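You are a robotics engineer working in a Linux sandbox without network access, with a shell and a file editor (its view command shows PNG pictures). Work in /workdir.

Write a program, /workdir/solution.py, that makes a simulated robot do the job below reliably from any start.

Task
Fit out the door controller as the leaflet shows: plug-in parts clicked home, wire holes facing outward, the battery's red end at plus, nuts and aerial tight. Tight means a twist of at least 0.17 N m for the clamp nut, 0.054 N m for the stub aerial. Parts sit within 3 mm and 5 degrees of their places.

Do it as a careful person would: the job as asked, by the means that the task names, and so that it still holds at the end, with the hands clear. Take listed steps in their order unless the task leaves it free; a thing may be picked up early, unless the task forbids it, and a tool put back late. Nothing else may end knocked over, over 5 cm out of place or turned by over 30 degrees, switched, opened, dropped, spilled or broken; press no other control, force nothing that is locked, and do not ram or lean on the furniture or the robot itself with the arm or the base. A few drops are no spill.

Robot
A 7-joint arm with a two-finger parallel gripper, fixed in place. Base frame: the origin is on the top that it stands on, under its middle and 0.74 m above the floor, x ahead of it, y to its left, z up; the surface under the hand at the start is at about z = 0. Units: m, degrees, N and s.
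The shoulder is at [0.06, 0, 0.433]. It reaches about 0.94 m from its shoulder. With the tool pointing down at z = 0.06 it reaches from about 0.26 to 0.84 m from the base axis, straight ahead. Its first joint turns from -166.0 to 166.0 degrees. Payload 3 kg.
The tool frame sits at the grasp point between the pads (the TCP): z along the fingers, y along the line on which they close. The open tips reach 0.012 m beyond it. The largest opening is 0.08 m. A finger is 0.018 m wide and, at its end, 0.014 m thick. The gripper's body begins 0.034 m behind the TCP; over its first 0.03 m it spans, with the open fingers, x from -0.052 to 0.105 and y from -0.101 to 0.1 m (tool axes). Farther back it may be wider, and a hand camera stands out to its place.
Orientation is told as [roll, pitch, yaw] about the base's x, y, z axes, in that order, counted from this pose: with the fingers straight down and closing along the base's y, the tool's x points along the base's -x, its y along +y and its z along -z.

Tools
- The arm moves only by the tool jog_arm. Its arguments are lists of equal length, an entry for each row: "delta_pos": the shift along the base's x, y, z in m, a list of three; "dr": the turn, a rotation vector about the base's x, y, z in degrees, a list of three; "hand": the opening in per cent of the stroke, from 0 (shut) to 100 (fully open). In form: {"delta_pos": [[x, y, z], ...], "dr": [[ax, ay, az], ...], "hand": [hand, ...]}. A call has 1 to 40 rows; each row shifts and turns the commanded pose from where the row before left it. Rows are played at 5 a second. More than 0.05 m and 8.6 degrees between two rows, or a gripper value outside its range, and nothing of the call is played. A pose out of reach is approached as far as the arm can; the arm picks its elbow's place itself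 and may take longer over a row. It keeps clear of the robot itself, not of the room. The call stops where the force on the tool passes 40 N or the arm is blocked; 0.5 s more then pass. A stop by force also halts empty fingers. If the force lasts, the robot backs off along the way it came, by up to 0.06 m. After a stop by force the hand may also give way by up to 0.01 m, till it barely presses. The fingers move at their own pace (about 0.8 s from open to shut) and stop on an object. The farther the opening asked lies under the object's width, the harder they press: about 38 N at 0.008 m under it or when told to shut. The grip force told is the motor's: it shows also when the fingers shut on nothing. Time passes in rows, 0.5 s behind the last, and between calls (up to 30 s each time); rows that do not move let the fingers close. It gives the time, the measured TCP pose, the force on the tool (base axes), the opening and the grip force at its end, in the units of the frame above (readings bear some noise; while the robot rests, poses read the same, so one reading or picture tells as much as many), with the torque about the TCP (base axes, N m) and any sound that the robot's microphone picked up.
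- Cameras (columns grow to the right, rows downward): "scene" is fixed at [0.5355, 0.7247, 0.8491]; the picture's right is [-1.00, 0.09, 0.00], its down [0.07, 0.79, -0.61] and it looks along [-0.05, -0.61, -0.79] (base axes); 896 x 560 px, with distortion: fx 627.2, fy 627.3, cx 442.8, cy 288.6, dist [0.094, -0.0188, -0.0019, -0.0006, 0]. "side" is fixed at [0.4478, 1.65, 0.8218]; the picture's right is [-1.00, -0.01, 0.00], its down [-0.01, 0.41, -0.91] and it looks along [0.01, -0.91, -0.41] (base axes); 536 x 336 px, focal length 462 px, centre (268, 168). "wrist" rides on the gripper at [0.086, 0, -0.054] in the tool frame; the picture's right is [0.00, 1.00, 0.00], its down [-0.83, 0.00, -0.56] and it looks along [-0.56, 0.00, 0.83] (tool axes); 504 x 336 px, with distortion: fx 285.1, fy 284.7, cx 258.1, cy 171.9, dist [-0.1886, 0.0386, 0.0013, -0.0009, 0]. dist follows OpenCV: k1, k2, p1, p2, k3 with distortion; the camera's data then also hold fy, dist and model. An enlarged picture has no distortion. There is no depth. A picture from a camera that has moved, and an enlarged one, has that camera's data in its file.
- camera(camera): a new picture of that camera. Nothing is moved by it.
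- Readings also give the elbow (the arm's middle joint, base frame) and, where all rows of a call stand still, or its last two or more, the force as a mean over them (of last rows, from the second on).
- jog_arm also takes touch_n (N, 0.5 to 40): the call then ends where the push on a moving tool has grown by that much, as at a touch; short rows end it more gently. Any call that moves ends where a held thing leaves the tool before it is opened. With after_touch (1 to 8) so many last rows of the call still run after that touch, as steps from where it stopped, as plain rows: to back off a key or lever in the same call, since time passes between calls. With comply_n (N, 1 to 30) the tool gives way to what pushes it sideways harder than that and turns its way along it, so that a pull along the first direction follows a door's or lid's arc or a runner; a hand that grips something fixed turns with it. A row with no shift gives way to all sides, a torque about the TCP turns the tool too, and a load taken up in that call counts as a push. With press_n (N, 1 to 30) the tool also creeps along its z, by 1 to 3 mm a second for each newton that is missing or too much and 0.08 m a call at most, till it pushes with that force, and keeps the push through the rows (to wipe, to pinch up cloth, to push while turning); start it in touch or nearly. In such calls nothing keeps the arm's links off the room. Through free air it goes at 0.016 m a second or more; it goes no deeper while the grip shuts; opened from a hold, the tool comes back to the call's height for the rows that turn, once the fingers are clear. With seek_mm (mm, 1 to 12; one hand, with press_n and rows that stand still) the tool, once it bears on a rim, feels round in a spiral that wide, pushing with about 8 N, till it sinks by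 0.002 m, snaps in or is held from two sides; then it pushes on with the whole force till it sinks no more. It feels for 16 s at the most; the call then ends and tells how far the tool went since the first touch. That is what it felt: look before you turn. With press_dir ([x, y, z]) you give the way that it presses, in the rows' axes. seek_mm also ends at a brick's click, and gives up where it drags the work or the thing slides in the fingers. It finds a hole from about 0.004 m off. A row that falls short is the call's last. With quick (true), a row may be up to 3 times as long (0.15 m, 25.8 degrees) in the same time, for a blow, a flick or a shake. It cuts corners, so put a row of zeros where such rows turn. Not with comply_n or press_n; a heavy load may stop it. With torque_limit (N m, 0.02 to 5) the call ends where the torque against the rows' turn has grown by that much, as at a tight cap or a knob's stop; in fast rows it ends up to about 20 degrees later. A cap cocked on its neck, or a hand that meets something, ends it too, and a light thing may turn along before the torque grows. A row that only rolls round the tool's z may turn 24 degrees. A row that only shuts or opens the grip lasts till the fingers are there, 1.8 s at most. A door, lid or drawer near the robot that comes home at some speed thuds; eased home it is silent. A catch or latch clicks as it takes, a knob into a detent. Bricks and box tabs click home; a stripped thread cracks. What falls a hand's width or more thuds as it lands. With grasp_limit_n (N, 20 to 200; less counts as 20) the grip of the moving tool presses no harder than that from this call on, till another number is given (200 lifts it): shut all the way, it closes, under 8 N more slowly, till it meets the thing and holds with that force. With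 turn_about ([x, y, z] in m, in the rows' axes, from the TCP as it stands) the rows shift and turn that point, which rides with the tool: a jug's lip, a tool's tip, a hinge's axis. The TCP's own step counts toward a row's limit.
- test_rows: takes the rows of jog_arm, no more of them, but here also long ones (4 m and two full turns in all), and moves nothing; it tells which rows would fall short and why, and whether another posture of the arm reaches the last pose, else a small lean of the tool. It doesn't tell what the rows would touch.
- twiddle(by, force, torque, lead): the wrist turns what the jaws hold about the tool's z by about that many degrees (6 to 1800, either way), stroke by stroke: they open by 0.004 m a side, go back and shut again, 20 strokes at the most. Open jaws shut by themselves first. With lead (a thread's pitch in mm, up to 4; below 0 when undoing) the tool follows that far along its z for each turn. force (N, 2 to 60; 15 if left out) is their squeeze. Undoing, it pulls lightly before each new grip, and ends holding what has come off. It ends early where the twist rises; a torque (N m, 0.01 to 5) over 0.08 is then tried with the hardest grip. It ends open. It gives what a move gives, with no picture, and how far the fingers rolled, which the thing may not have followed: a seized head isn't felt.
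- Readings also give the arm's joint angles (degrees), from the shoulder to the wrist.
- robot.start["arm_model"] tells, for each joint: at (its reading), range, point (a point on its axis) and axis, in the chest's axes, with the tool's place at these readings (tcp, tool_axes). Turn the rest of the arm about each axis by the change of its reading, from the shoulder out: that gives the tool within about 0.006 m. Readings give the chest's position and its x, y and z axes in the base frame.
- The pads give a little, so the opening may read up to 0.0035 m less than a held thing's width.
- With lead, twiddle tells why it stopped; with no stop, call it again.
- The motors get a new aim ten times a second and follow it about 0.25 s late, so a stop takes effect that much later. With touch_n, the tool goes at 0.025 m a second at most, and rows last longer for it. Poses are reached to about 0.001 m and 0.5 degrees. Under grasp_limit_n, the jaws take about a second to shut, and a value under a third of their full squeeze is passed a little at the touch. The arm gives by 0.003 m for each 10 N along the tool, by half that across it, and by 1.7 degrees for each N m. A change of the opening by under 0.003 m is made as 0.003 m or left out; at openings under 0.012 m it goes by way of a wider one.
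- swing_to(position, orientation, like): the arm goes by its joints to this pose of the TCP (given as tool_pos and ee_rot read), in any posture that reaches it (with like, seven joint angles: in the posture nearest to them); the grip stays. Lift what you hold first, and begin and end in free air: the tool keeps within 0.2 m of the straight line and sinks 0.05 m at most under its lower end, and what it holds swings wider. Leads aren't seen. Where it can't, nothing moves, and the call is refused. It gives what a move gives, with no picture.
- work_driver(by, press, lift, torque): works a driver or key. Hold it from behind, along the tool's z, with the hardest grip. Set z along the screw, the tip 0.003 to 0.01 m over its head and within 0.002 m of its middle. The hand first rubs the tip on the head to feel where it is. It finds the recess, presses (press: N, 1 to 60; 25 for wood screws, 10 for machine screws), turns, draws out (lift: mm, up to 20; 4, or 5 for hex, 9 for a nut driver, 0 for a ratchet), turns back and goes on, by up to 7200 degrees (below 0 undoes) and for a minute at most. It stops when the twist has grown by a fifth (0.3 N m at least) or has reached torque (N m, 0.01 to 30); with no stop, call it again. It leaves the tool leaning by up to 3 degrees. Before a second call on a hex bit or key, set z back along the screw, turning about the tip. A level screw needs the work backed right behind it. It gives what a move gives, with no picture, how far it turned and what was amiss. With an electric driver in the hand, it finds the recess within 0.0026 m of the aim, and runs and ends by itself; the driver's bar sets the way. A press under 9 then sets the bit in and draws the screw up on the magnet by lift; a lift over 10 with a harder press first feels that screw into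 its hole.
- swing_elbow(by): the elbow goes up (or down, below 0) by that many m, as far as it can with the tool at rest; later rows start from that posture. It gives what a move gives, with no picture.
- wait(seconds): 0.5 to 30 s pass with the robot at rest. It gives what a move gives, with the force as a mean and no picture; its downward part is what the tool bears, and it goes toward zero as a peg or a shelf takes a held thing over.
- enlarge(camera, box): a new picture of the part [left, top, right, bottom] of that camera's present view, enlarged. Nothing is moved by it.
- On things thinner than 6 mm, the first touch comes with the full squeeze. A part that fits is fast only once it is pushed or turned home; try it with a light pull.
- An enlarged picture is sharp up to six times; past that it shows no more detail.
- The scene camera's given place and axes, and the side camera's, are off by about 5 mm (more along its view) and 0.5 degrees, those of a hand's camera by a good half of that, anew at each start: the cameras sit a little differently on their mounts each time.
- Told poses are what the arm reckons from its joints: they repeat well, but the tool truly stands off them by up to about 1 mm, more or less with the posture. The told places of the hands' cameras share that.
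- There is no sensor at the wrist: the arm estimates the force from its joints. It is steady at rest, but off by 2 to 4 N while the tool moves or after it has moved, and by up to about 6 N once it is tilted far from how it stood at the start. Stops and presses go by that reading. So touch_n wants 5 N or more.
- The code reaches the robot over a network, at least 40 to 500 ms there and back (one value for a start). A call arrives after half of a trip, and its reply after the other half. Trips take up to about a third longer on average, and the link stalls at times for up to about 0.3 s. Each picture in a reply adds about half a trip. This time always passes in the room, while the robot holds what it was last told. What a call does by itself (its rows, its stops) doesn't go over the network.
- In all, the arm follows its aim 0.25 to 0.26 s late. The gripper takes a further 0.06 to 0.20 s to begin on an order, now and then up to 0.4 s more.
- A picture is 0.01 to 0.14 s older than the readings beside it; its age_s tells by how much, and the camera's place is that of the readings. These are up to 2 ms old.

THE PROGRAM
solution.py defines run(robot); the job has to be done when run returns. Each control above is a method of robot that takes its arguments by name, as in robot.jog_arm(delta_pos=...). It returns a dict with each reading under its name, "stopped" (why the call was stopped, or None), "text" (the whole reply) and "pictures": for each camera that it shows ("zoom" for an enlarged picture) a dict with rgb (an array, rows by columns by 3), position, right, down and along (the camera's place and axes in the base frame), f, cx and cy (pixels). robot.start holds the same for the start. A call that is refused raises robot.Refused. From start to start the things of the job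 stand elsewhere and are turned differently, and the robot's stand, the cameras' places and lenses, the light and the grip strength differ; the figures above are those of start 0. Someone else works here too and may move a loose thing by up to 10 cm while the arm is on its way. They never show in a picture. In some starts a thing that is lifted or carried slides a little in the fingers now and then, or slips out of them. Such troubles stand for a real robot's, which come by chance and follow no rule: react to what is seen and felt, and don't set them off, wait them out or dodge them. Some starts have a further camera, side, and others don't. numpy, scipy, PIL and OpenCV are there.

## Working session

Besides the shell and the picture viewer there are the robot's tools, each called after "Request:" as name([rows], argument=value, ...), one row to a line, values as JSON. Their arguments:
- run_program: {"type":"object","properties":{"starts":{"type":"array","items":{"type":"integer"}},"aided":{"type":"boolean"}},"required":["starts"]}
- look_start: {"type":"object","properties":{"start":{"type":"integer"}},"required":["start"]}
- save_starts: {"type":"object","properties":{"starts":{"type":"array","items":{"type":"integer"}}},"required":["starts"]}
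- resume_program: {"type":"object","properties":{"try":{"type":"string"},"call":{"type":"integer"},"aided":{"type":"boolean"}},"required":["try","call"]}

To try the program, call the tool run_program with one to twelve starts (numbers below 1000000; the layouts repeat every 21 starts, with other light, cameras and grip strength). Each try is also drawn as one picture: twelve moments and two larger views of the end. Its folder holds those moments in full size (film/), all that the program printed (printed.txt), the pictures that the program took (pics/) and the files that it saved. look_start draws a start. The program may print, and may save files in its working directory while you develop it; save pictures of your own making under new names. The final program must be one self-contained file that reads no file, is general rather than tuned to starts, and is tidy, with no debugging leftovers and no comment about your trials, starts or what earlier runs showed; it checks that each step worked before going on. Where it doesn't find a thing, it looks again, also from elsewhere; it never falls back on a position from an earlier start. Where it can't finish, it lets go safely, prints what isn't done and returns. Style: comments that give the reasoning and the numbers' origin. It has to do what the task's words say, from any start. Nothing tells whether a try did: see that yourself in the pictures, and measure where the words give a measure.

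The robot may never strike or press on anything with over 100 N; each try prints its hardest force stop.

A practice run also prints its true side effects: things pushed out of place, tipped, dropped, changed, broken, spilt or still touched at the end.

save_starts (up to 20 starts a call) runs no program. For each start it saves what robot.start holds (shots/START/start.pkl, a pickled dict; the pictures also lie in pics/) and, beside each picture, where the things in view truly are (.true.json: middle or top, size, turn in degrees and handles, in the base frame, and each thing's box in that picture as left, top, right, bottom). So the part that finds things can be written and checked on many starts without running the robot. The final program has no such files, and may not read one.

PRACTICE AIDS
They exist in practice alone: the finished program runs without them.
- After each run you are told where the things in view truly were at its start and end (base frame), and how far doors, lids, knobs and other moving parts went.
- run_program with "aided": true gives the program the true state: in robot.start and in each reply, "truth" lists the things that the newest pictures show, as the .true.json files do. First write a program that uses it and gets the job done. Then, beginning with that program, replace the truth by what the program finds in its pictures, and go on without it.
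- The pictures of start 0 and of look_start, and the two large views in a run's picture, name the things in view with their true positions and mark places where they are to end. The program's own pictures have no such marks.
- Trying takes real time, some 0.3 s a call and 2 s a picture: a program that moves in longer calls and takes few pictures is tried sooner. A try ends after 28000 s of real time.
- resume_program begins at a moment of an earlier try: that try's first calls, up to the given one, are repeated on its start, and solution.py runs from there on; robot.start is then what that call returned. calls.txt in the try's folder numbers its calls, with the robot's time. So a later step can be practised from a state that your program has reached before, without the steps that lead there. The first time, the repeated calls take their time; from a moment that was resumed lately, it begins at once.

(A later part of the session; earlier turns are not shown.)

```bash
cd /workdir && cat src/h_parts.py src/f_arm.py
```

```text
# ---------------------------------------------------------------- telling how a part lies

TURNS = 8  # directions that an edge in a picture is sorted into


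def shades(rgb):
    """Brightness, redness and greenness as logarithms, so that shade changes the first alone."""
    r, g, b = np.moveaxis(np.log(np.asarray(rgb, np.float32) + 0.04), -1, 0)
    return np.stack([(r + g + b) / 3, (r - b) / 2, (2 * g - r - b) / 3], -1)


def misfit(shade, paint):
    """Half the squared number of standard deviations by which pixels differ from a paint."""
    mean = shades(COLOURS[paint])
    d = shade - mean
    spread = 0.03 + 0.22 * np.hypot(mean[1], mean[2]) + 0.02 * np.maximum(-shade[..., 0], 0)
    light = np.maximum(d[..., 0] - 0.2, 0) + np.maximum(-0.65 - d[..., 0], 0)
    return 0.5 * ((d[..., 1] ** 2 + d[..., 2] ** 2) / spread ** 2 + (light / 0.15) ** 2) + np.log(spread / 0.03)


def backdrop(view, white, things, margin):
    """A picture's shades, and how badly each pixel fits the mat and the known things that lie within `margin` pixels of it."""
    shade = shades(cv2.GaussianBlur(view.rgb.astype(np.float32), (0, 0), 1.0) / white)
    masks = {}
    for shape, T in things:
        centres = apply(T, shape.centres)
        reach = shape.radii * view.f / np.maximum((centres - view.eye) @ view.T[:3, 2] - shape.radii, 1e-3)
        for k in np.flatnonzero((np.abs(view.project(centres) - view.size / 2) < view.size / 2 + 2 * reach[:, None]).all(1)):
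            piece = shape.pieces[k]
            rim = outline(view, apply(T, piece.corners))
            # The circuit board hides the pale plate and kit board under it.
            for mask in masks.values() if piece.paint == 'pcb' else ():
                cv2.fillConvexPoly(mask, rim, 0, shift=4)
            cv2.fillConvexPoly(masks.setdefault(piece.paint, np.zeros(shade.shape[:2], np.uint8)), rim, 1, shift=4)
    # Whatever fits nothing that is known, such as cloth or print, counts as three standard deviations off.
    ground = np.minimum(misfit(shade, 'mat'), 5)
    for paint, mask in masks.items():
        near = cv2.dilate(mask, np.ones((2 * int(margin) + 1,) * 2, np.uint8)) > 0
        ground[near] = np.minimum(ground[near], misfit(shade[near], paint))
    return shade, ground


def likeness(shade, ground, paint):
    """From -1 to 1, how much better a paint explains each pixel than what is known to be there."""
    return np.clip((ground - misfit(shade, paint)) / 3, -1, 1).astype(np.float32)


class Sheet:
    """One picture as layers that tell how well an edge of some direction, or some paint, fits each pixel."""

    def __init__(self, view, white, things, shape, point):
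        self.view, self.shape, self.scale = view, shape, view.scale(point) * MM
        shade, ground = backdrop(view, white, things, 1.5 * self.scale)
        self.paints = np.unique(shape.skin[2])
        self.colours = [likeness(shade, ground, PAINTS[k]) for k in self.paints]
        place, normal, weight = view.edges
        direction = np.arctan2(normal[:, 1], normal[:, 0]) / np.pi * TURNS
        self.distances = []
        for k in range(TURNS):
            u, v = place[(np.abs((direction - k + TURNS / 2) % TURNS - TURNS / 2) < 0.85) & (weight > 0.3)].round().astype(int).T
            empty = np.ones(view.rgb.shape[:2], np.uint8)
            empty[v, u] = 0
            self.distances.append(cv2.distanceTransform(empty, cv2.DIST_L2, 3) / self.scale)

    def blur(self, sigma):
        """Makes the layers forgive about sigma mm."""
        edges = [np.exp(-0.5 * (d / max(sigma, 1 / self.scale)) ** 2) - 0.3 for d in self.distances]
        colours = [cv2.GaussianBlur(c, (0, 0), max(0.5 * sigma * self.scale, 0.5)) for c in self.colours]
        self.layers = np.array(edges + colours, np.float32).ravel()

    def probes(self, T, blockers=()):
        """Points on the shape in sight, the layer that each has to match, and its weight (mm of edge, or mm2 / 3 of face)."""
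        shape, view = self.shape, self.view
        i = shape.visible(T, view, blockers)
        span = (view.project(apply(T, shape.points[i] + shape.strokes[i] / 2))
                - view.project(apply(T, shape.points[i] - shape.strokes[i] / 2)))
        direction = np.round(np.arctan2(span[:, 0], -span[:, 1]) / np.pi * TURNS).astype(int) % TURNS
        # Edges that lie side by side, as those of a bevel do, share one line in the picture.
        length = np.linalg.norm(span, axis=1) / self.scale
        key = np.c_[view.project(apply(T, shape.points[i])) / self.scale, 9 * direction]
        a, b = cKDTree(key).query_pairs(3.0, output_type='ndarray').T
        kin = np.exp(-0.5 * ((key[a] - key[b]) ** 2).sum(1) / 1.2 ** 2)
        crowd = length + np.bincount(np.r_[a, b], np.r_[kin * length[b], kin * length[a]], len(i))
        length = length / np.maximum(crowd / 3, 1)
        points, normals, paints, area = shape.skin
        facing = (normals * unit(apply(inv(T), view.eye) - points)).sum(1)
        j = shape.unhidden(points, np.flatnonzero(facing > 0.05), T, view, blockers)
        return (np.vstack([shape.points[i], points[j]]), np.r_[direction, TURNS + np.searchsorted(self.paints, paints[j])],
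                np.r_[length, facing[j] * area / MM ** 2 / 3].astype(np.float32))

    def score(self, probes, T, shifts=np.zeros((1, 3))):
        """The match at each of the poses T, each of them moved by each of the shifts."""
        points, layer, weight = probes
        middle = apply(T[0], self.shape.middle)
        width, height = self.view.size
        moves = (self.view.project(middle + shifts) - self.view.project(middle)).round().astype(int) @ [1, width]
        cells = (self.view.project(place(T, points)) + 0.5).astype(int) @ [1, width] + layer * width * height
        return self.layers.take(cells[:, None] + moves[:, None], mode='clip') @ weight

    def shares(self, probes, T):
        """The share of the shape's edges in sight that the picture shows, and the mean likeness of its faces."""
        points, layer, weight = probes
        sums = [self.score((points, layer, weight * part / max((weight * part).sum(), 1e-6)), T[None])[0, 0] for part in (layer < TURNS, layer >= TURNS)]
        return np.add(sums, [0.3, 0])


def upright(up):
    """A rotation that brings the direction `up` to the top."""
    return turn(unit(np.cross(up, Z)) if abs(up[2]) < 1 - 1e-12 else X, np.degrees(np.arccos(np.clip(up[2], -1, 1))))


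def turned_apart(kind, A, B):
    """The angle between two attitudes of a part, not counting turns that leave it as it was."""
    cosines = [(np.trace(A[:3, :3].T @ B[:3, :3] @ S[:3, :3]) - 1) / 2 for S in kind.same]
    return np.degrees(np.arccos(np.clip(max(cosines), -1, 1)))


@functools.cache
def attitudes(kind):
    """The different ways in which a part can lie on level ground, 15 degrees apart."""
    found = []
    for up, yaw in itertools.product(kind.rests, range(0, 360, 15)):
        R = turn(Z, yaw) @ upright(up)
        if all(turned_apart(kind, R, other) > 5 for other in found):
            found.append(R)
    return found


def grounded(shape, T, z):
    """The poses T raised or lowered until the shape's lowest corner is at the height z."""
    return shifted(T, Z * (z - (shape.corners @ T[..., 2, :3, None])[..., 0].min(-1) - T[..., 2, 3])[..., None])


def righted(kind, T):
    """The pose turned about the part's middle until the side that is most nearly up is quite so."""
    up = T[:3, :3].T @ Z
    if kind.same is ALL_ROUND and abs(up[2]) < 0.7:
        side = unit(up * [1, 1, 0])
    else:
        side = np.sign(up) * (np.abs(up) == np.abs(up).max())
    R = upright(T[:3, :3] @ side) @ T[:3, :3]
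    return pose(apply(T, kind.shape.middle) - R @ kind.shape.middle, R)


def best_distinct(kind, scored, count, angle):
    """The best few of (score, pose) that are different from each other."""
    kept = []
    for score, T in sorted(scored, key=lambda s: -s[0]):
        middle = apply(T, kind.shape.middle)
        if len(kept) < count and all(turned_apart(kind, T, U) > angle or np.linalg.norm(apply(U, kind.shape.middle) - middle) > angle * 0.3 * MM
                                     for _, U in kept):
            kept.append((score, T))
    return kept


def interpret(kind, views, white, things, seeds, shifts):
    """Tries the poses `seeds`, each moved by each of the shifts, on the views.

    Gives the best pose, its score, its lead over the best other pose, and its shares of edges and paint found.
    """
    shape, rng = kind.shape, np.random.default_rng(0)
    sheets = [Sheet(view, white, things, shape, apply(seeds[0], shape.middle)) for view in views]
    scored = []
    for sheet in sheets:
        sheet.blur(2.0)
    for T in seeds:
        scores = sum(sheet.score([p[::2] for p in sheet.probes(T)], T[None], shifts)[0] for sheet in sheets)
        scored.append((scores.max(), shifted(T, shifts[scores.argmax()])))
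    # The best of them are shaken about, which also finds a part that leans on something.
    for sigma, count, angle in ((1.5, 10, 20), (1.0, 7, 12), (0.7, 5, 8)):
        for sheet in sheets:
            sheet.blur(sigma)
        seeds, scored = best_distinct(kind, scored, count, angle), []
        for _, T in seeds:
            probes = [sheet.probes(T) for sheet in sheets]
            for size in (5, 3, 2):
                turns = Rotation.from_rotvec(rng.normal(size=(60, 3)) * np.radians(size * sigma)).as_matrix()
                tries = np.tile(T, (61, 1, 1))
                tries[1:, :3, :3] = turns @ T[:3, :3]
                tries[1:, :3, 3] = apply(T, shape.middle) - tries[1:, :3, :3] @ shape.middle + rng.normal(size=(60, 3)) * size * sigma * 0.15 * MM
                scores = sum(sheet.score(p, tries)[:, 0] for sheet, p in zip(sheets, probes))
                T = tries[scores.argmax()]
            scored.append((scores.max(), T))
    for sheet in sheets:
        sheet.blur(0.4)
    seeds, scored = best_distinct(kind, scored, 4, 8), []
    for _, T in seeds:
        T = refine(shape, T, views, (1, 0.8, 0.6, 0.5, 0.4, 0.3, 0.3, 0.25, 0.25), blockers=things)[0]
        scored.append((sum(sheet.score(sheet.probes(T, things), T[None])[0, 0] for sheet in sheets), T))
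    (score, T), *others = best_distinct(kind, scored, 2, 25)
    # Most parts lie flat on the table or the board, which is believed if it explains the views nearly as well.
    flat = righted(kind, T)
    foot = apply(flat, shape.corners)[:, 2].min()
    ground = BOARD_TOP * MM * (foot > BOARD_TOP * MM / 2)
    if apart(flat, T)[1] < 9 and abs(foot - ground) < 0.003:
        flat = grounded(shape, flat, ground)
        tight = np.diag(np.r_[3 * MM, 3 * MM, 0.01 * MM, np.radians([0.02, 0.02, 5])] ** -2.0)
        flat = refine(shape, flat, views, (0.8, 0.6, 0.4, 0.3, 0.25), (flat, tight), things)[0]
        if sum(sheet.score(sheet.probes(flat, things), flat[None])[0, 0] for sheet in sheets) > score - 22 * len(views):
            T = flat
    lead = score - others[0][0] if others else np.inf
    # A pose inside something else, as one that is fitted to the leaflet's print, shows too little to be believed.
    in_sight, in_all = (sum(len(shape.visible(T, view, blockers)) for view in views) for blockers in (things, ()))
    shares = np.mean([sheet.shares(sheet.probes(T, things), T) for sheet in sheets], 0)
    return T, score, lead, shares * [min(2 * in_sight / max(in_all, 1), 1), 1]


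def lying_near(kind, point, levels, reach=0.015):
    """Seeds and shifts for a part that lies within `reach` of a point, on one of the levels."""
    shape = kind.shape
    seeds = [pose(np.r_[(point - R @ shape.middle)[:2], -(shape.corners @ R[2]).min()], R) for R in attitudes(kind)]
    span = np.linspace(-1, 1, 11) * reach * max(1, shape.radius / 0.03)
    return seeds, np.array(list(itertools.product(span, span, levels)))


def whiteness(views, board):
    """The kit board's colour as the camera shows it."""
    spots = apply(board, np.array([(x, y, BOARD_TOP) for x in range(-380, 390, 10) for y in range(-105, 150, 10) if abs(x) > 160 or y > 100]) * MM)
    colours = []
    for view in views:
        u, v = view.project(spots[view.shows(spots)]).round().astype(int).T
        colours.append(view.rgb[v, u][uncovered(view)[v, u] > 0])
    return np.median(np.vstack(colours), 0).astype(np.float32)


# ---------------------------------------------------------------- moving and taking pictures

class Trouble(Exception):
    """A step did not go as planned."""


class Slipped(Trouble):
    """The part has left the fingers."""


class Stuck(Trouble):
    """No move is known that would help."""


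STROKE = 0.08
GIVE = 0.3 * MM  # how far the arm gives along the tool for each newton
# The battery's 5 N and the force reading's error make up to 9 N at rest and 14 N on the move; the chassis lifts at 16 N.
BURDEN, PULL = 10.5, 15


class Arm:
    """The robot's controls in terms of poses, with the latest readings.

    T is the TCP's measured pose; aim is the commanded one, which rows start from. T wanders round it by some tenths of a mm.
    """

    def __init__(self, robot):
        self.robot, self.joints = robot, Joints(robot.start)
        self.load, self.clicked = np.zeros((0, 3)), False
        self.read(robot.start)
        self.asked = self.opening
        lens = robot.start['pictures']['wrist']
        self.lens = np.array([[lens['f'], 0, lens['cx']], [0, lens.get('fy', lens['f']), lens['cy']], [0, 0, 1]])
        self.distortion, self.frame = np.array(lens.get('dist', np.zeros(5)), float), np.array(lens['rgb'].shape[1::-1])
        self.mount = inv(self.T) @ self.told_camera(lens)
        self.correction = pose()

    @staticmethod
    def told_camera(picture):
        U, _, V = np.linalg.svd(np.array([picture['right'], picture['down'], picture['along']]).T)
        return pose(picture['position'], U @ V)

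    def read(self, reply, aim=None):
        """Takes in the reply to a move that was aimed at a pose. Gives why it ended early, or an empty text."""
        self.T = pose(reply['tool_pos'], Rotation.from_euler('xyz', reply['ee_rot'], degrees=True).as_matrix() @ DOWN)
        self.q, self.opening, self.burden = np.array(reply['joint angles']), reply['opening'], -reply['ft_force'][2]
        self.clicked |= 'snap' in str(reply.get('heard'))
        self.stopped = reply.get('stopped') or 'out of reach' * ('out of reach' in reply.get('text', ''))
        self.aim = self.T if self.stopped or aim is None else aim
        if len(self.load) and self.asked == 0 and ('left the tool' in self.stopped or self.opening < 0.002):
            raise Slipped('the part slipped out of the fingers')
        return self.stopped

    def slide(self, T, speed=0.025, **options):
        """A straight move at the opening last asked for. Gives why it ended early, or an empty text."""
        start, step = self.aim, difference(T, self.aim)
        # Five rows a second, and at most 6 degrees in a row.
        count = int(np.clip(np.ceil(max(np.linalg.norm(step[:3]) * 5 / speed, np.degrees(np.linalg.norm(step[3:])) / 6)), 1, 40))
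        self.read(self.robot.jog_arm(delta_pos=[(step[:3] / count).tolist()] * count, dr=[np.degrees(step[3:] / count).tolist()] * count,
                                     hand=[float(np.clip(100 * self.asked / STROKE, 0, 100))] * count, **options), T)
        if 'as much as was asked' in self.stopped and step[:3].any():
            # After a touch the commanded pose stays on the line, as far along as the tool got.
            self.aim = nudged(start, step * ((self.T - start)[:3, 3] @ step[:3]) / (step[:3] @ step[:3]))
        return self.stopped

    def jaws(self, opening):
        self.asked = opening
        self.slide(self.aim)

    def sink(self, T, force, speed=0.025):
        """Feels its way down to T. Gives the height that is left."""
        left = np.inf
        # The estimated force can mistake the joints' friction for a touch, but hardly twice at one height.
        for _ in range(4):
            before, stopped = left, self.slide(T, speed, touch_n=force)
            left = self.T[2, 3] - T[2, 3]
            if not stopped or left < MM or before - left < 0.7 * MM:
                break
        return left

    def push(self, T, force):
        """Presses down towards T with about that force, and eases off again. Gives the height that is left."""
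        # A stop comes 0.3 s late; at 8 mm/s that is 8 N more.
        if not self.slide(shifted(T, -Z * (MM + force * GIVE)), 0.008, touch_n=min(force, 40)):
            left = self.T[2, 3] - T[2, 3]
            self.slide(shifted(self.aim, Z * (self.T[2, 3] - self.aim[2, 3])), 0.05)
            return left
        return self.T[2, 3] - T[2, 3]

    def outline(self):
        """Points of the fingers and of what they hold, in the tool's frame."""
        return np.vstack([fingers(self.opening, FINGER_SKIN[::2]), self.load])

    def headroom(self, room, T):
        """How far the hand has to rise from T to be well over everything."""
        return 0.024 - room.gap(T[None], np.vstack([HAND_SKIN, self.outline()]), 15)[0]

    def lift(self, height):
        """Straight up. Tells whether the hand got there; it tries twice, since a single jolt in the force means nothing."""
        T = shifted(self.aim, Z * height)
        for _ in range(2):
            if self.slide(T, touch_n=PULL) in ('', 'out of reach') or self.burden > BURDEN:
                return self.burden <= BURDEN
        return False

    def rise(self, room, least=0.0):
        """Up by `least`, or as far as it takes to be well over everything."""
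        height = max(least, self.headroom(room, self.T))
        if height > 0.004 and not self.lift(height):
            raise Trouble('the hand is held back')

    def swing(self, T, q, halvings=3):
        angles = Rotation.from_matrix(T[:3, :3] @ DOWN).as_euler('xyz', degrees=True)
        try:
            self.read(self.robot.swing_to(position=T[:3, 3].tolist(), orientation=angles.tolist(), like=q.tolist()), T)
        except self.robot.Refused:
            # A long swing past the straight wrist is refused. So it goes the same way in halves, and at last in a straight line.
            if halvings:
                half = (self.q + q) / 2
                self.swing(self.joints.chain(half)[0], half, halvings - 1)
                self.swing(T, q, halvings - 1)
            else:
                self.slide(T, 0.06)
        if self.stopped:
            raise Trouble(f'stopped on the way: {self.stopped}')

    def travel(self, room, T, q):
        """Through free air to the TCP pose T, in the posture q. Tells whether there is a way."""
        self.rise(room)
        way = room.low_route(self.q, q, self.outline()) if len(self.load) else None
        if way is None:
            way = room.route(self.q, q, self.outline())
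        if way is not None:
            for posture in [leg for ends in zip([self.q, *way], way) for leg in self.joints.legs(*ends)][:-1]:
                self.swing(self.joints.chain(posture)[0], posture)
            self.swing(T, q)
        return way is not None

    def pixel(self, point):
        """Where a point lies in the wrist camera's raw picture, and its distance along the view."""
        c = apply(inv(self.T @ self.mount @ self.correction), point)
        if c[2] < 0.02 or np.hypot(c[0], c[1]) > 1.3 * c[2]:
            return np.full(2, -1.0), c[2]
        return cv2.projectPoints(c[None], np.zeros(3), np.zeros(3), self.lens, self.distortion)[0].ravel(), c[2]

    def photo(self, point, radius):
        """An enlarged picture of a ball round a point."""
        centre, distance = self.pixel(point)
        # Past six times an enlargement shows no more.
        size = self.frame * np.clip(2 * radius * self.lens[1, 1] / max(distance, 0.02) / self.frame[1], 1 / 6, 1)
        return self.enlarge(np.clip(centre - size / 2, 0, self.frame - size), size)

    def quarters(self):
        """All that the wrist camera sees, in four pictures that overlap a little."""
        return [self.enlarge(0.46 * self.frame * corner, 0.54 * self.frame) for corner in itertools.product((0, 1), repeat=2)]

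    def enlarge(self, corner, size):
        box = np.r_[corner, corner + size].round().astype(int).tolist()
        picture = self.robot.enlarge(camera='wrist', box=box)['pictures']['zoom']
        # The robot counts pixels from the picture's corner, this program from the first pixel's middle.
        view = View(picture['rgb'], picture['f'], [picture['cx'] - 0.5, picture['cy'] - 0.5], self.told_camera(picture))
        view.told, view.T = view.T, view.T @ self.correction
        # The arm goes on settling by up to 1 mm after a move, so the camera's pose is the newest news of the tool's.
        self.T = view.told @ inv(self.mount)
        view.blockers = [(FINGER, self.T @ side @ pose(Y * self.opening / 2)) for side in TWO_WAYS]
        return view

    def look_at(self, room, point, distance, earlier=(), apart_by=35.0, steepest=45.0, rolls=()):
        """Brings the wrist camera to face a point, from a direction at least `apart_by` degrees from the `earlier` ones.

        rolls are earlier directions of the picture's right, which the new one has to differ from. Tells whether it got there.
        """
        rays = [Z] + [turn(Z, a) @ turn(Y, tilt) @ Z for tilt in (20, 33, 45) if tilt <= steepest for a in range(0, 360, 30)]
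        rays = np.array([r for r in rays if all(r @ unit(e) < np.cos(np.radians(apart_by)) for e in earlier)]).reshape(-1, 3)
        cameras = []
        for far in distance * np.array([1.0, 1.25, 1.6]):
            # What stands beside the point must not hide the point's surroundings either.
            round_it = point + 0.015 * np.array([Z / 2, X, Y, -X, -Y])[:, None]
            clear = room.in_sight(point + far * rays, round_it).sum(0)
            for ray in rays[clear >= max(clear.max(initial=0) - 1, 2)]:
                right = unit(np.cross(Y, ray))
                facing = np.c_[right, np.cross(-ray, right), -ray]
                cameras += [pose(point + far * ray, facing @ spin(2, roll)) for roll in range(0, 360, 30)]
        cameras = np.array([c for c in cameras if all(c[:3, 0] @ r < 0.55 for r in rolls)]).reshape(-1, 4, 4)
        T = cameras @ inv(self.mount)
        free = (room.gap(T, np.vstack([HAND_OUTLINE, FLANGE.corners, fingers(STROKE, FINGER.corners), self.load]), 15) > 0.04) & (T[:, 2, 2] < -0.4)
        T, cameras = T[free], cameras[free]
        q, cost = room.reach(T, self.q, 15.0)
        cost += 1.2 * (np.linalg.norm(cameras[:, :3, 3] - point, axis=1) / distance - 1)
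        return any(self.travel(room, T[k], q[k]) for k in np.argsort(cost)[:6] if np.isfinite(cost[k]))
```

```bash
cd /workdir && cat src/e_room.py && cat dbg.py ds.py t68.py x_drop.py
```

```text
# ---------------------------------------------------------------- what is in the hand's way

class Room:
    """The height of everything on the table, on a 1 mm grid round `centre`.

    A height map has no overhangs, so wherever the hand is free it can also rise straight up.
    """

    CELLS, UNIT = 1400, 0.1 * MM

    def __init__(self, joints, centre, things=(), heights=None, lid=0.0):
        self.joints, self.centre = joints, np.asarray(centre)[:2]
        self.origin = self.centre - self.CELLS * MM / 2
        self.heights = np.zeros((self.CELLS, self.CELLS), np.int16) if heights is None else heights.copy()
        self.spread = {0: self.heights}
        # The lid is the height of whatever may stand anywhere without being known.
        self.lid = lid
        for shape, T in things:
            for piece in shape.pieces:
                self.stamp(piece, T)

    def with_things(self, things, lid=0.0):
        return Room(self.joints, self.centre, things, self.heights, lid)

    def spots(self, every=1):
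        """The middles of the cells, at their heights."""
        x, y = np.meshgrid(*(self.origin[:, None] + (np.arange(0, self.CELLS, every) + 0.5) * MM), indexing='ij')
        return np.stack([x, y, self.heights[::every, ::every] * self.UNIT], -1)

    def stamp(self, piece, T):
        corners = (apply(T, piece.corners)[:, :2] - self.origin) / MM
        (i0, j0), (i1, j1) = np.clip([np.floor(corners.min(0)), np.ceil(corners.max(0))], 0, self.CELLS).astype(int)
        x, y = self.origin[0] + (np.arange(i0, i1)[:, None] + 0.5) * MM, self.origin[1] + (np.arange(j0, j1) + 0.5) * MM
        top, bottom = np.full((i1 - i0, j1 - j0), 2.0), np.full((i1 - i0, j1 - j0), -2.0)
        for a, b, c, d in piece.planes @ inv(T):
            level = -(a * x + b * y + d) / (c if abs(c) > 1e-6 else 1e-6)
            top, bottom = (np.minimum(top, level), bottom) if c > -1e-6 else (top, np.maximum(bottom, level))
        patch = self.heights[i0:i1, j0:j1]
        patch[:] = np.maximum(patch, np.where(top >= bottom, top / self.UNIT, 0))

    def height(self, points, margin=0):
        """The greatest height within `margin` mm of each point."""
        if margin not in self.spread:
            size = 2 * margin + 1
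            disc = cv2.getStructuringElement(cv2.MORPH_ELLIPSE if margin < 9 else cv2.MORPH_RECT, (size, size))
            self.spread[margin] = cv2.dilate(self.heights, disc)
        cell = ((points[..., :2] - self.origin) / MM).astype(np.int32).clip(0, self.CELLS - 1)
        return self.spread[margin][cell[..., 0], cell[..., 1]] * self.UNIT

    def gap(self, T, points, margin):
        """For each pose, how far the points carried by it stay above everything within `margin` mm of them."""
        batches = (place(T[i:i + 200], points) for i in range(0, len(T), 200))
        gaps = [(p[..., 2] - np.maximum(self.height(p, margin), self.lid)).min(-1) for p in batches]
        return np.concatenate(gaps) if gaps else np.zeros(0)

    def ease(self, points):
        """How well a part could be handled at each point: the room round it, up to 0.12 m, less a toll for being near or far."""
        room_round = ndimage.distance_transform_edt(self.heights[::5, ::5] * self.UNIT < 0.02) * 0.005
        cell = ((points[..., :2] - self.origin) / 0.005).astype(int).clip(0, self.CELLS // 5 - 1)
        out = np.linalg.norm(points[..., :2] - self.joints.shoulder[:2], axis=-1)
        return np.minimum(room_round[cell[..., 0], cell[..., 1]], 0.12) - 0.6 * np.maximum(np.abs(out - 0.48) - 0.07, 0)

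    def arm_gap(self, q):
        """How far the arm stays from itself and, up to the wrist, from the room; the last link counts as part of the hand."""
        if 'balls' not in self.spread:
            coarse = self.heights.reshape(self.CELLS // 10, 10, -1, 10).max((1, 3)) * self.UNIT
            distance = np.maximum(np.hypot(*np.mgrid[-8:9, -8:9]) * 0.01 - 0.02, 0)
            cap = np.sqrt(np.maximum(BALL ** 2 - distance ** 2, 0))
            self.spread['balls'] = ndimage.grey_dilation(coarse, footprint=distance <= BALL, structure=cap, mode='nearest')
        T, balls = self.joints.chain(q)
        cell = ((balls[..., :-2, :2] - self.origin) / 0.01).astype(int).clip(0, self.CELLS // 10 - 1)
        above = (balls[..., :-2, 2] - np.maximum(self.spread['balls'][cell[..., 0], cell[..., 1]], self.lid + BALL)).min(-1)
        return np.minimum(above, self.joints.self_gap(q, T, balls))

    def postures(self, T, near, step):
        """Postures for each TCP pose, and their costs (infinite if not free); `near` favours short moves."""
        q = self.joints.postures(T, step)
        cost = np.nan_to_num(self.joints.strain(q), nan=np.inf)
        if near is not None:
            way = np.abs(q - near)
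            cost = cost + np.nan_to_num(way.max(-1) / 250 + way.sum(-1) / 1500)
        # Where there are many poses, only the cheapest dozen of each are worth the test for collisions.
        order = np.argsort(cost, 1)[:, :max(12, 600 // max(len(T), 1))]
        q, cost = np.take_along_axis(q, order[..., None], 1), np.take_along_axis(cost, order, 1)
        real = np.isfinite(cost)
        gap = self.arm_gap(q[real])
        cost[real] += np.where(gap > 0.008, 0.5 * np.maximum(1 - gap / 0.035, 0), np.inf)
        return q, cost

    def reach(self, T, near=None, step=10.0):
        """The best posture for each TCP pose, and its cost."""
        q, cost = self.postures(T, near, step)
        best = cost.argmin(1)
        return q[np.arange(len(T)), best], cost[np.arange(len(T)), best]

    def approach(self, T, height, near):
        """Up to three unlike postures, the best first, at a height over the TCP pose T, from which the arm can sink to it."""
        (low, high), cost = self.postures(np.array([T, shifted(T, Z * height)]), near, 3.0)
        change = np.nan_to_num(np.abs(high[:, None] - low).max(-1), nan=np.inf)
        total, found = cost[1] + np.where(change < 15 + 250 * height, cost[0] + change / 40, np.inf).min(1), []
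        while len(found) < 3 and np.isfinite(total.min()):
            found.append(high[total.argmin()])
            total[np.abs(high - found[-1]).max(1) < 30] = np.inf
        return found

    def way_is_free(self, q0, q1, load):
        """Whether hand, load (points in the tool's frame) and arm stay clear while the joints run evenly from q0 to q1."""
        share = np.linspace(0, 1, int(np.abs(q1 - q0).max() / 1.5) + 3)[:, None]
        q = q0 + share * (q1 - q0)
        T = self.joints.chain(q)[0]
        # The ends may be as tight as they are; away from them the way has to be wide.
        from_end = np.minimum(np.abs(q - q0).max(1), np.abs(q - q1).max(1))
        points, arm = np.vstack([HAND_SKIN, load]), self.arm_gap(q)
        tight, wide = self.gap(T[from_end <= 4], points, 4), self.gap(T[from_end > 4], points, 15)
        return ((tight > min(tight[0] - 0.002, 0.003)).all() and (wide > 0.02).all()
                and (arm > np.minimum(min(arm[0] - 0.002, 0) + 0.001 * from_end, 0.01)).all())

    def low_route(self, q0, q1, load):
        """Postures from q0 to q1 that keep the load low and over the table, in case it slips out; None if they are not free."""
        legs = int(np.abs(q1 - q0).max() / 30) + 1
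        share = np.linspace(0, 1, 8 * legs + 1)[:, None]
        even = q0 + share * (q1 - q0)
        T = self.joints.chain(even)[0]
        # The hand turns as evenly running joints would turn it, but goes straight, only keeping its distance from the robot.
        line = (T[0, :3, 3] + share * (T[-1, :3, 3] - T[0, :3, 3]) - self.joints.shoulder)[:, :2]
        out = np.linalg.norm(line, axis=1)
        T[:, :2, 3] = self.joints.shoulder[:2] + line * np.maximum(min(out[0], out[-1], 0.38) / out, 1)[:, None]
        ends = T[[0, -1], 2, 3]
        T[:, 2, 3] = ndimage.maximum_filter1d(T[:, 2, 3] + 0.032 - self.gap(T, np.vstack([HAND_SKIN, load]), 15), 17)
        found = self.joints.postures(T[::8], 2.0)
        way = found[np.arange(legs + 1), np.nan_to_num(((found - even[::8, None]) ** 2).sum(-1), nan=np.inf).argmin(1)]
        # Straight up at the start, or straight down at the end, only where that is more than a little.
        first, last = T[[0, -1], 2, 3] - ends < 0.012
        way = np.vstack([q0, way[int(first):legs + 1 - int(last)], q1])
        if np.isfinite(way).all() and all(np.abs(b - a).max() < 75 and self.way_is_free(a, b, load) for a, b in zip(way, way[1:])):
            return way[1:]
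        return None

    def route(self, q0, q1, load):
        """The postures to swing through from q0 to q1: straight if that is free, else up, over and down."""
        nodes = [q0, q1]
        ends = self.joints.chain(np.array(nodes))[0]
        for rise in (0.05, 0.13, 0.25):
            for q, T in zip((q0, q1), ends):
                found, cost = self.reach(shifted(T, rise * Z)[None], q, 4.0)
                nodes += [found[0]] if np.isfinite(cost[0]) else []
        # Easy postures with the hand 0.4 m over the table, 0.42 m out, join whatever else cannot be joined.
        bearings = np.degrees(np.arctan2(*(ends[:, 1::-1, 3] - self.joints.shoulder[1::-1]).T))
        nodes += [np.array([bearing, -15, 0, 140, 0, 55, roll]) for bearing, roll in
                  zip(np.linspace(*bearings, 3), np.linspace(q0[6], q1[6], 3))]
        # Postures strewn between the ends and those lead out of tight corners.
        rng = np.random.default_rng(0)
        share = rng.random((40, 7)) / 2 + rng.random((40, 1)) / 2
        strewn = np.vstack([q + share * (easy - q) for q, easy in ((q0, nodes[-3]), (q1, nodes[-1]))])
        gap = self.gap(self.joints.chain(strewn)[0], np.vstack([HAND_OUTLINE, FLANGE.corners, load]), 15)
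        nodes = np.vstack([nodes, strewn[(gap > 0.06) & (self.arm_gap(strewn) > 0.025)][::4]])
        seconds = 1 + np.abs(nodes[:, None] - nodes).max(-1) / 40
        free = {}
        while True:
            time, before = dijkstra(seconds, indices=0, return_predecessors=True)
            if not np.isfinite(time[1]):
                return None
            way = [1]
            while way[0] != 0:
                way.insert(0, before[way[0]])
            for a, b in zip(way, way[1:]):
                if (a, b) not in free:
                    free[a, b] = self.way_is_free(nodes[a], nodes[b], load)
                if not free[a, b]:
                    seconds[a, b] = np.inf
                    break
            else:
                return nodes[way[1:]]

    def in_sight(self, eyes, points, clear=0.03):
        """Which eyes have a free line to which points (the two broadcast), not counting its last `clear` m."""
        way = eyes - points
        along = clear + np.linspace(0, 1, 30) ** 1.7 * (np.linalg.norm(way, axis=-1, keepdims=True) - clear)
        line = points[..., None, :] + unit(way)[..., None, :] * along[..., None]
        past_robot = np.linalg.norm(line[..., :2] - self.joints.shoulder[:2], axis=-1) > 0.09
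        return ((line[..., 2] > self.height(line, 4)) & past_robot).all(-1)


# ======== development only: logging wrappers
import pickle,time,os
_out=open('out.txt','w');_t0=time.time();_S={'n':0,'t':0,'img':0}
np.set_printoptions(precision=2,suppress=True,linewidth=200)
def P(*x): print(_S['n'],round(_S['t']),*x,file=_out,flush=True)
U6=np.array([1e3,1e3,1e3,57.3,57.3,57.3])
def _pack(v): return dict(jpg=cv2.imencode('.png',v.rgb)[1],f=v.f,c=v.centre,T=v.T,told=v.told,bl=[b[1] for b in v.blockers])
def _draw(view,shape,T,bl=()):
    im=(255*(view.rgb/255.)**.7).astype(np.uint8)[:,:,::-1].copy();i=shape.visible(T,view,bl)
    a=view.project(apply(T,shape.points[i]-shape.strokes[i]*.25));b=view.project(apply(T,shape.points[i]+shape.strokes[i]*.25))
    for p,q in zip((a*16).astype(int).tolist(),(b*16).astype(int).tolist()): cv2.line(im,p,q,(255,0,255),1,cv2.LINE_AA,4)
    return im
_tf=open('truth.txt','w')
def _truth(r):
    try:
        t=r.get('truth') or [];t=t['things'] if isinstance(t,dict) else t;key=_S.get('kind','? ?').split()
        for x in t:
            if key[0] in x['name'] and key[-1] in x['name']: print(_S['n'],x['name'],x.get('centre'),x.get('yaw'),x.get('tilt'),x.get('foot_top_z'),file=_tf,flush=True)
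    except Exception as e: print(repr(e),file=_tf)
def _save(tag,im,obj=None):
    _S['img']+=1;n=f"d{_S['img']:03d}_{tag}".replace(' ','_');cv2.imwrite(n+'.jpg',im)
    if obj is not None: pickle.dump(obj,open(n+'.pkl','wb'))
    return n[:4]
class _Robot:
    def __init__(s,r): s.r=r;s.start=r.start;s.Refused=r.Refused;s.calls=open('texts.txt','w')
    def __getattr__(s,k):
        f=getattr(s.r,k)
        def g(**a):
            _S['n']+=1
            if _S['t']>_S.get('cap',3000) and not _S.get('capped'): _S['capped']=1;P('TIME CAP');raise TimeoutError('cap')
            try: r=f(**a)
            except s.Refused as e: P('  REFUSED',k,str(e)[:150],'from',_S.get('q'),a if k=='swing_to' else '');raise
            _S['t']=r.get('time_s',_S['t']);_S['q']=r.get('joint angles');o={x:y for x,y in a.items() if x not in('delta_pos','dr','hand','position','orientation','like','box','camera')}
            if k=='enlarge': _truth(r)
            else:
                print(_S['n'],k,o,np.sum(a.get('delta_pos',[[0]]),0)*1e3,a.get('hand',[''])[-1],r['text'].replace('\n',' | '),file=s.calls,flush=True)
                extra={x:y for x,y in r.items() if x not in('stopped','text','time_s','tool_pos','ee_rot','ft_force','ft_torque','opening','finger_force','joint angles','elbow','pictures','chest position','chest axes','truth','stops so far','mean force') and not x.startswith(('joints allow','stopped in'))}
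                if o or r.get('stopped') or extra: P('   ',k[:3],o,(np.sum(a.get('delta_pos',[[0]]),0)*1e3).round(1),'z',round(r['tool_pos'][2]*1e3,1),'F',r['ft_force'],'o',round(r['opening']*1e3,1),str(r.get('stopped') or '')[:60],str(extra or '')[:200])
            return r
        return g
def _wrap(owner,name,after):
    f=owner[name] if isinstance(owner,dict) else getattr(owner,name)
    def g(*a,**k):
        t=time.process_time()
        try: r=f(*a,**k)
        except Trouble as e: P('TROUBLE in',name,e);raise
        if after: after(r,time.process_time()-t,*a,**k)
        return r
    owner.__setitem__(name,g) if isinstance(owner,dict) else setattr(owner,name,g)
_G=globals()
def _a(r,dt,kind,views,white,things,seeds,shifts):
    n=_save('study_'+kind.name,np.hstack([_draw(v,kind.shape,r[0],things)[:,86:418] for v in views]),dict(kind=kind.name,views=[_pack(v) for v in views],T=r[0],white=white,seed=seeds[0],shifts=shifts))
    P('  interpret',n,kind.name,len(views),'score',round(float(r[1])),'lead',round(min(float(r[2]),999)),r[3],(apply(r[0],kind.shape.middle)*1e3).round(1),'up',r[0][2,:3],round(dt,1))
_wrap(_G,'interpret',_a)
def _a(r,dt,shape,T,views,sigmas,prior=None,blockers=()):
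    who=__import__('sys')._getframe(2).f_code.co_name
    if who in('interpret','calibrate','find_leaflet'): return
    if who=='interpret': return
    n=_save(who,np.hstack([_draw(v,shape,r[0],blockers) for v in views]),dict(views=[_pack(v) for v in views],T=T,R=r[0],prior=prior))
    d=difference(r[0],T);c=apply(T,shape.middle) if shape is not CHASSIS else views[0].on_level(views[0].size/2,.025)
    d[:3]=apply(r[0]@inv(T),c)-c;P('  ',who,n,(d*U6).round(1))
_wrap(_G,'refine',_a)
_judge=judge
def judge(*a):
    f=_judge(*a)
    def g(U): r=f(U);_S.setdefault('sh',[]).append(r);return r
    return g
_wrap(Job,'look_again',lambda *a:P('     shares',np.round(_S.pop('sh',[9])[-1],2)))
_wrap(_G,'match_board',lambda r,dt,*a:P('match_board',round(r[1],2)))
def _a(r,dt,T,stations,c,j):
    P('calibrate',len(stations),r[0][:3,3]*1e3,round(np.degrees(np.arctan2(r[0][1,0],r[0][0,0])),2),difference(r[1],pose())*U6,round(dt,1))
    pickle.dump(dict(T=T,stations=[[_pack(v) for v in s] for q,s in stations],q=[q for q,s in stations],r=r),open('cal.pkl','wb'))
_wrap(_G,'calibrate',_a)
def _a(r,dt,part,*a):
    if r is None: return P('PLAN none',part.kind.name,round(dt,1))
    g=r.grasp;lean=lambda H:round(np.degrees(np.arccos(min(-H[2,2],1)))*np.sign(H[2,0]+1e-9))
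    P('PLAN',part.kind.name,'up',part.T[2,:3],'width',round(r.width*1e3,1),round(r.opening*1e3),'at',(g[:3,3]*1e3).round(1),'lean',lean(r.hand),'SNATCH' if r.goal is None else (lean(r.goal@g),'SEAT' if r.seats else f'stage {(r.goal[:2,3]*1e3).round()} up {r.goal[2,:3]}'),round(dt,1))
_wrap(_G,'plan',_a);_wrap(_G,'snatch',_a)
_chk=Hold.check
def _check(h):
    T0=h.T;_S['sh']=[];r=_chk(h);d=difference(h.T,T0);c=h.kind.shape.middle;d[:3]=apply(h.T,c)-apply(T0,c)
    P('   CHECK',r,np.array(_S.pop('sh')),'moved' if d.any() else '',(d*U6).round(1) if d.any() else '');return r
Hold.check=_check
_wrap(Arm,'push',lambda r,dt,a,T,f:P('   PUSH',f,'left',round(r*1e3,1),'clicked',a.clicked))
_wrap(Job,'line_up',lambda r,dt,j,seat:P('   LINEUP shift',((r-seat)[:3,3]*1e3).round(1)))
_wrap(Job,'enter',lambda r,dt,j,seat,f:P('   ENTERED at',((r-seat)[:3,3]*1e3).round(1),'off',(((j.arm.T@j.hold.T)-seat)[:3,3]*1e3).round(1)))
_wrap(Job,'screw',lambda r,dt,j,seat:P('   SCREWED',j.hold.part.screwed))
_wrap(Job,'recover',lambda r,dt,j,t:P('RECOVERED from',t))
_wrap(Bench,'off_seat',lambda r,dt,b,p:P('   off_seat',round(r[0]*1e3,1),round(r[1]*1e3,1),round(r[2],1)) if r[0]<.02 else None)
_wrap(Room,'low_route',lambda r,dt,*a:P('   low_route',None if r is None else len(r),round(dt,1)))
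def _state(b): return dict(board=b.board,leaflet=b.leaflet,white=b.white,table=b.table,heap=b.heap,corr=b.arm.correction,parts=[(p.T,p.fitted) for p in b.parts],heights=b.cluttered.heights,centre=b.cluttered.centre)
def _dump(b,name):
    import zlib;open(name,'wb').write(zlib.compress(pickle.dumps(_state(b)),1))
_wrap(Bench,'take_stock',lambda r,dt,b:(P('stock missing',[p.kind.name for p in b.parts if p.T is None],round(dt),'MB',__import__('resource').getrusage(0).ru_maxrss//1024),_dump(b,'stock.pkz')))
_wrap(Bench,'survey',lambda r,dt,b,*a:P('survey',len(r)//4,round(dt)))
_wrap(Bench,'__init__',lambda r,dt,b,*a:P('bench',round(dt)))
_wrap(Job,'fit',lambda r,dt,j,p:(P('FITTED' if p.fitted else 'LEFT' if p.screwed else 'FAILED',p.kind.name,'cpu',round(time.process_time()),'real',round(time.time()-_t0)),_dump(j.bench,f'state{j.bench.parts.index(p):02d}.pkz')))
def _a(r,dt,room,q0,q1,load):
    if r is None:
        import zlib;P('   NO ROUTE',_S['n'],q0,q1);open(f"noroute{_S['n']}.pkz",'wb').write(zlib.compress(pickle.dumps((room.centre,room.heights,room.lid,q0,q1,load)),1))
_wrap(Room,'route',_a)
_fit=Job.fit
def _f(j,p): _S['kind']=p.kind.name;return _fit(j,p)
Job.fit=_f
_work=Job.work
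def _w(j):
    try: _work(j)
    except Exception: P(__import__('traceback').format_exc());raise
Job.work=_w
for _n in('take','put','seat'): _wrap(Job,_n,None)
_wrap(Bench,'find_again',lambda r,dt,b,p:P('find_again',p.kind.name,r))
_run=run
def run(robot): _run(_Robot(robot))
_wrap(_G,'drag',lambda r,dt,p,*a:P('DRAG',r and (r.hand[:3,3]*1e3,Rotation.from_matrix(r.hand[:3,:3]@DOWN).as_euler('xyz',degrees=True),r.opening,r.way*1e3),round(dt,1)))
_wrap(Job,'draw',None)
_cb=Bench.check_board
def _f2(b):
    o=b.board;t=time.process_time();_cb(b);P('CHECK_BOARD',(difference(b.board,o)*U6).round(1),round(time.process_time()-t,1))
Bench.check_board=_f2
def _a(r,dt,shape,*a):
    if shape is CHASSIS: P('   agree',round(r[1]/max(r[0],1e-3),2))
_wrap(_G,'agreement',_a)
_wrap(_G,'peel',lambda r,dt,s,*a:P('PEEL',s,r and (r[0][:3,3]*1e3,Rotation.from_matrix(r[0][:3,:3]@DOWN).as_euler('xyz',degrees=True),r[1]*1e3),round(dt,1)))
_wrap(Job,'uncover',lambda r,dt,*a:P('UNCOVER',r))
def _a(r,dt,b,point):
    _S['img']+=1;n=f"d{_S['img']:03d}_lookover";pickle.dump(dict(views=[_pack(g.view) for g in r],point=point),open(n+'.pkl','wb'));P('  look_over',n[:4],point*1e3)
_wrap(Bench,'look_over',_a)
_ch=Job.choose
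def _choose(j,p,shunned,stops):
    import zlib;S=_state(j.bench);S.update(index=j.bench.parts.index(p),shunned=list(shunned),stops=stops);t=time.process_time()
    def keep(tag): open(f"{tag}{_S['n']}.pkz",'wb').write(zlib.compress(pickle.dumps(S),1))
    try: r=_ch(j,p,shunned,stops)
    except Trouble as e: keep('stuck');P('STUCK',round(time.process_time()-t));raise
    if r[0] is not p or isinstance(r[1],Drag) or r[1].goal is None: keep('tight')
    return r
Job.choose=_choose
from dv import *
from truth import board as tboard, things as tthings
def unpack(d,corr=None):
    v=View(cv2.imdecode(d['jpg'],1),d['f'],d['c'],d['T'] if corr is None else d['told']@corr);v.told=d['told'];v.blockers=[(FINGER,T) for T in d['bl']];return v
def logs(): return sorted(glob.glob('/workdir/runs/01[0-2]_start*/log.pkl'),key=lambda p:int(p.split('start')[1].split('/')[0]))
def num(p): return int(p.split('start')[1].split('/')[0])
KINDS={'red plug-in fuse':RED_FUSE,'purple plug-in fuse':PURPLE_FUSE,'grey terminal plug':GREY_PLUG,'blue terminal plug':BLUE_PLUG,'green terminal plug':GREEN_PLUG,'orange terminal plug':ORANGE_PLUG,'lock relay':RELAY,'radio module':RADIO,'speech card':CARD,'standby battery':BATTERY,'battery clamp':CLAMP,'clamp nut':NUT,'stub aerial':AERIAL}
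def load(p):
    L=pickle.load(open(p,'rb'));B,corr=pickle.load(open(p.replace('log.pkl','cal.pkl'),'rb'));return L,B,corr
def sq(im,n=160): return cv2.resize(im,(n,n),interpolation=cv2.INTER_AREA) if im.size else np.zeros((n,n,3),np.uint8)
import json,zlib
def state(path): return pickle.loads(zlib.decompress(open(path,'rb').read()))
def runview(d,n,corr,opening=.08):
    j=json.load(open(f'{d}/pics/{n:03d}_zoom.json'));j['rgb']=cv2.imread(f'{d}/pics/{n:03d}_zoom.png')[:,:,::-1].copy();v=mkview(j,corr);v.told=campose(j)
    H=v.told@inv(CAMERA);v.blockers=[(FINGER,H@s@pose(Y*opening/2)) for s in TWO_WAYS];return v
def runviews(d,a,b,corr): return [runview(d,n,corr) for n in range(a,b+1) if os.path.exists(f'{d}/pics/{n:03d}_zoom.json')]
class _A: pass
def mkbench(S,n=0):
    b=Bench.__new__(Bench);b.arm=_A();b.arm.joints=Joints(pickle.load(open('/workdir/shots/0/start.pkl','rb')));b.arm.correction=S['corr']
    b.board,b.leaflet,b.white,b.table,b.heap=S['board'],S['leaflet'],S['white'],S['table'],S['heap'];b.parts=[Part(*s) for s in STEPS]
    for p,(T,f) in zip(b.parts,S['parts']): p.T,p.fitted=T,f
    b.bare=Room(b.arm.joints,S['centre'],b.fixed());b.cluttered=Room(b.arm.joints,S['centre'],(),S['heights']);return b
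from ds import *
import sys
np.set_printoptions(precision=3,suppress=True,linewidth=200)
d='runs/024_start38';b=mkbench(state(d+'/state01.pkz'));part=b.parts[2];part.T=None
p=pickle.load(open(d+'/d073_study_grey_plug.pkl','rb'));V=[unpack(v) for v in p['views']];things=b.fixed()+b.others([part])
seat=apply(b.board@part.seat,part.kind.shape.middle)
for reach in (.015,.025):
    t=time.time();r=interpret(part.kind,V,b.white,things,*lying_near(part.kind,seat,b.levels(seat),reach));print(apply(r[0],part.kind.shape.middle),r[0][2,:3],r[1:],time.time()-t,b.levels(seat))
part.T=r[0]
room,rw,seat=b.room([part]),b.room(),b.board@part.seat
for f in (lambda:plan(part,room,rw,seat,stages_for(part.kind,room,b.board,b.open_spots(room,seat[:3,3])),[],3),lambda:snatch(part,room,rw,[])):
    t=time.time();m=f();print(m and (m.width,m.opening,m.grasp[:3,3]*1e3,m.hand[2,:3],m.seats),time.time()-t)
part.T=None
p=pickle.load(open(d+'/d071_settled.pkl','rb'));V=[unpack(v) for v in p['views']]
gl=b.glance(V);plan_=trace(part.kind,gl,b.others([part]),b.likely());grid=apply(b.board,CELLS)
print(plan_.max(),grid.reshape(-1,3)[plan_.argmax()],b.on_plan(plan_,np.array([.386,-.244,0])))
g=gl[0];found=np.zeros(CELLS.shape[:2]);found[g.cells]=np.maximum(likeness(g.shade,g.ground,'grey'),0)
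im=np.hstack([cv2.applyColorMap((x).clip(0,255).astype(np.uint8),cv2.COLORMAP_JET)[::-1][70:210,140:300] for x in (plan_*1500,found*255)])
cv2.imwrite('v/m1.png',cv2.resize(im,None,fx=3,fy=3,interpolation=0))

_S['cap']=3300;_lu=Job.line_up
def _line(j,seat):
    p,arm=j.hold.part,j.arm;key=('drops',id(p));rng=_S.setdefault('rng',np.random.default_rng(int(abs(arm.robot.start['tool_pos'][0])*1e4)))
    if _S.setdefault(key,0)<(2 if p is j.bench.parts[13] else 1):
        _S[key]+=1;arm.rise(j.transit(),.02);off=rng.normal(size=3)*[1,1,0]*rng.choice([.003,.02,.04])
        try: j.hover(shifted(seat@j.hold.grasp,off))
        except Trouble: j.hover(seat@j.hold.grasp)
        arm.load=np.zeros((0,3));arm.jaws(max(arm.opening+.005,.013));arm.slide(shifted(arm.aim,np.r_[rng.normal(size=2)*.01,.02]),.1);arm.jaws(0)
        P('DROP',p.kind.name,(off*1e3).round());raise Slipped('dropped')
    return _lu(j,seat)
Job.line_up=_line
def _screw(j,seat):
    arm,h=j.arm,j.hold;arm.load=np.zeros((0,3));arm.asked=spread(h.width,.012)
    arm.read(arm.robot.twiddle(by=360,force=20,torque=.05,lead=j.THREADS[h.kind][1]));h.part.screwed=TIGHT;h.part.fitted=True
Job.screw=_screw
def _w(j):
    j.bench.take_stock()
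    try:
        for p in j.bench.parts:
            if all(o.fitted for o in j.bench.parts if o.kind is {CLAMP:BATTERY,NUT:CLAMP}.get(p.kind)): j.fit(p)
    except Exception: P(__import__('traceback').format_exc());raise
Job.work=_w
print=lambda *a,**k:__import__('builtins').print(*a,**k) if k or 'done' in a[0] or 'fitted' in a[0] or 'Stopped' in a[0] else None
```

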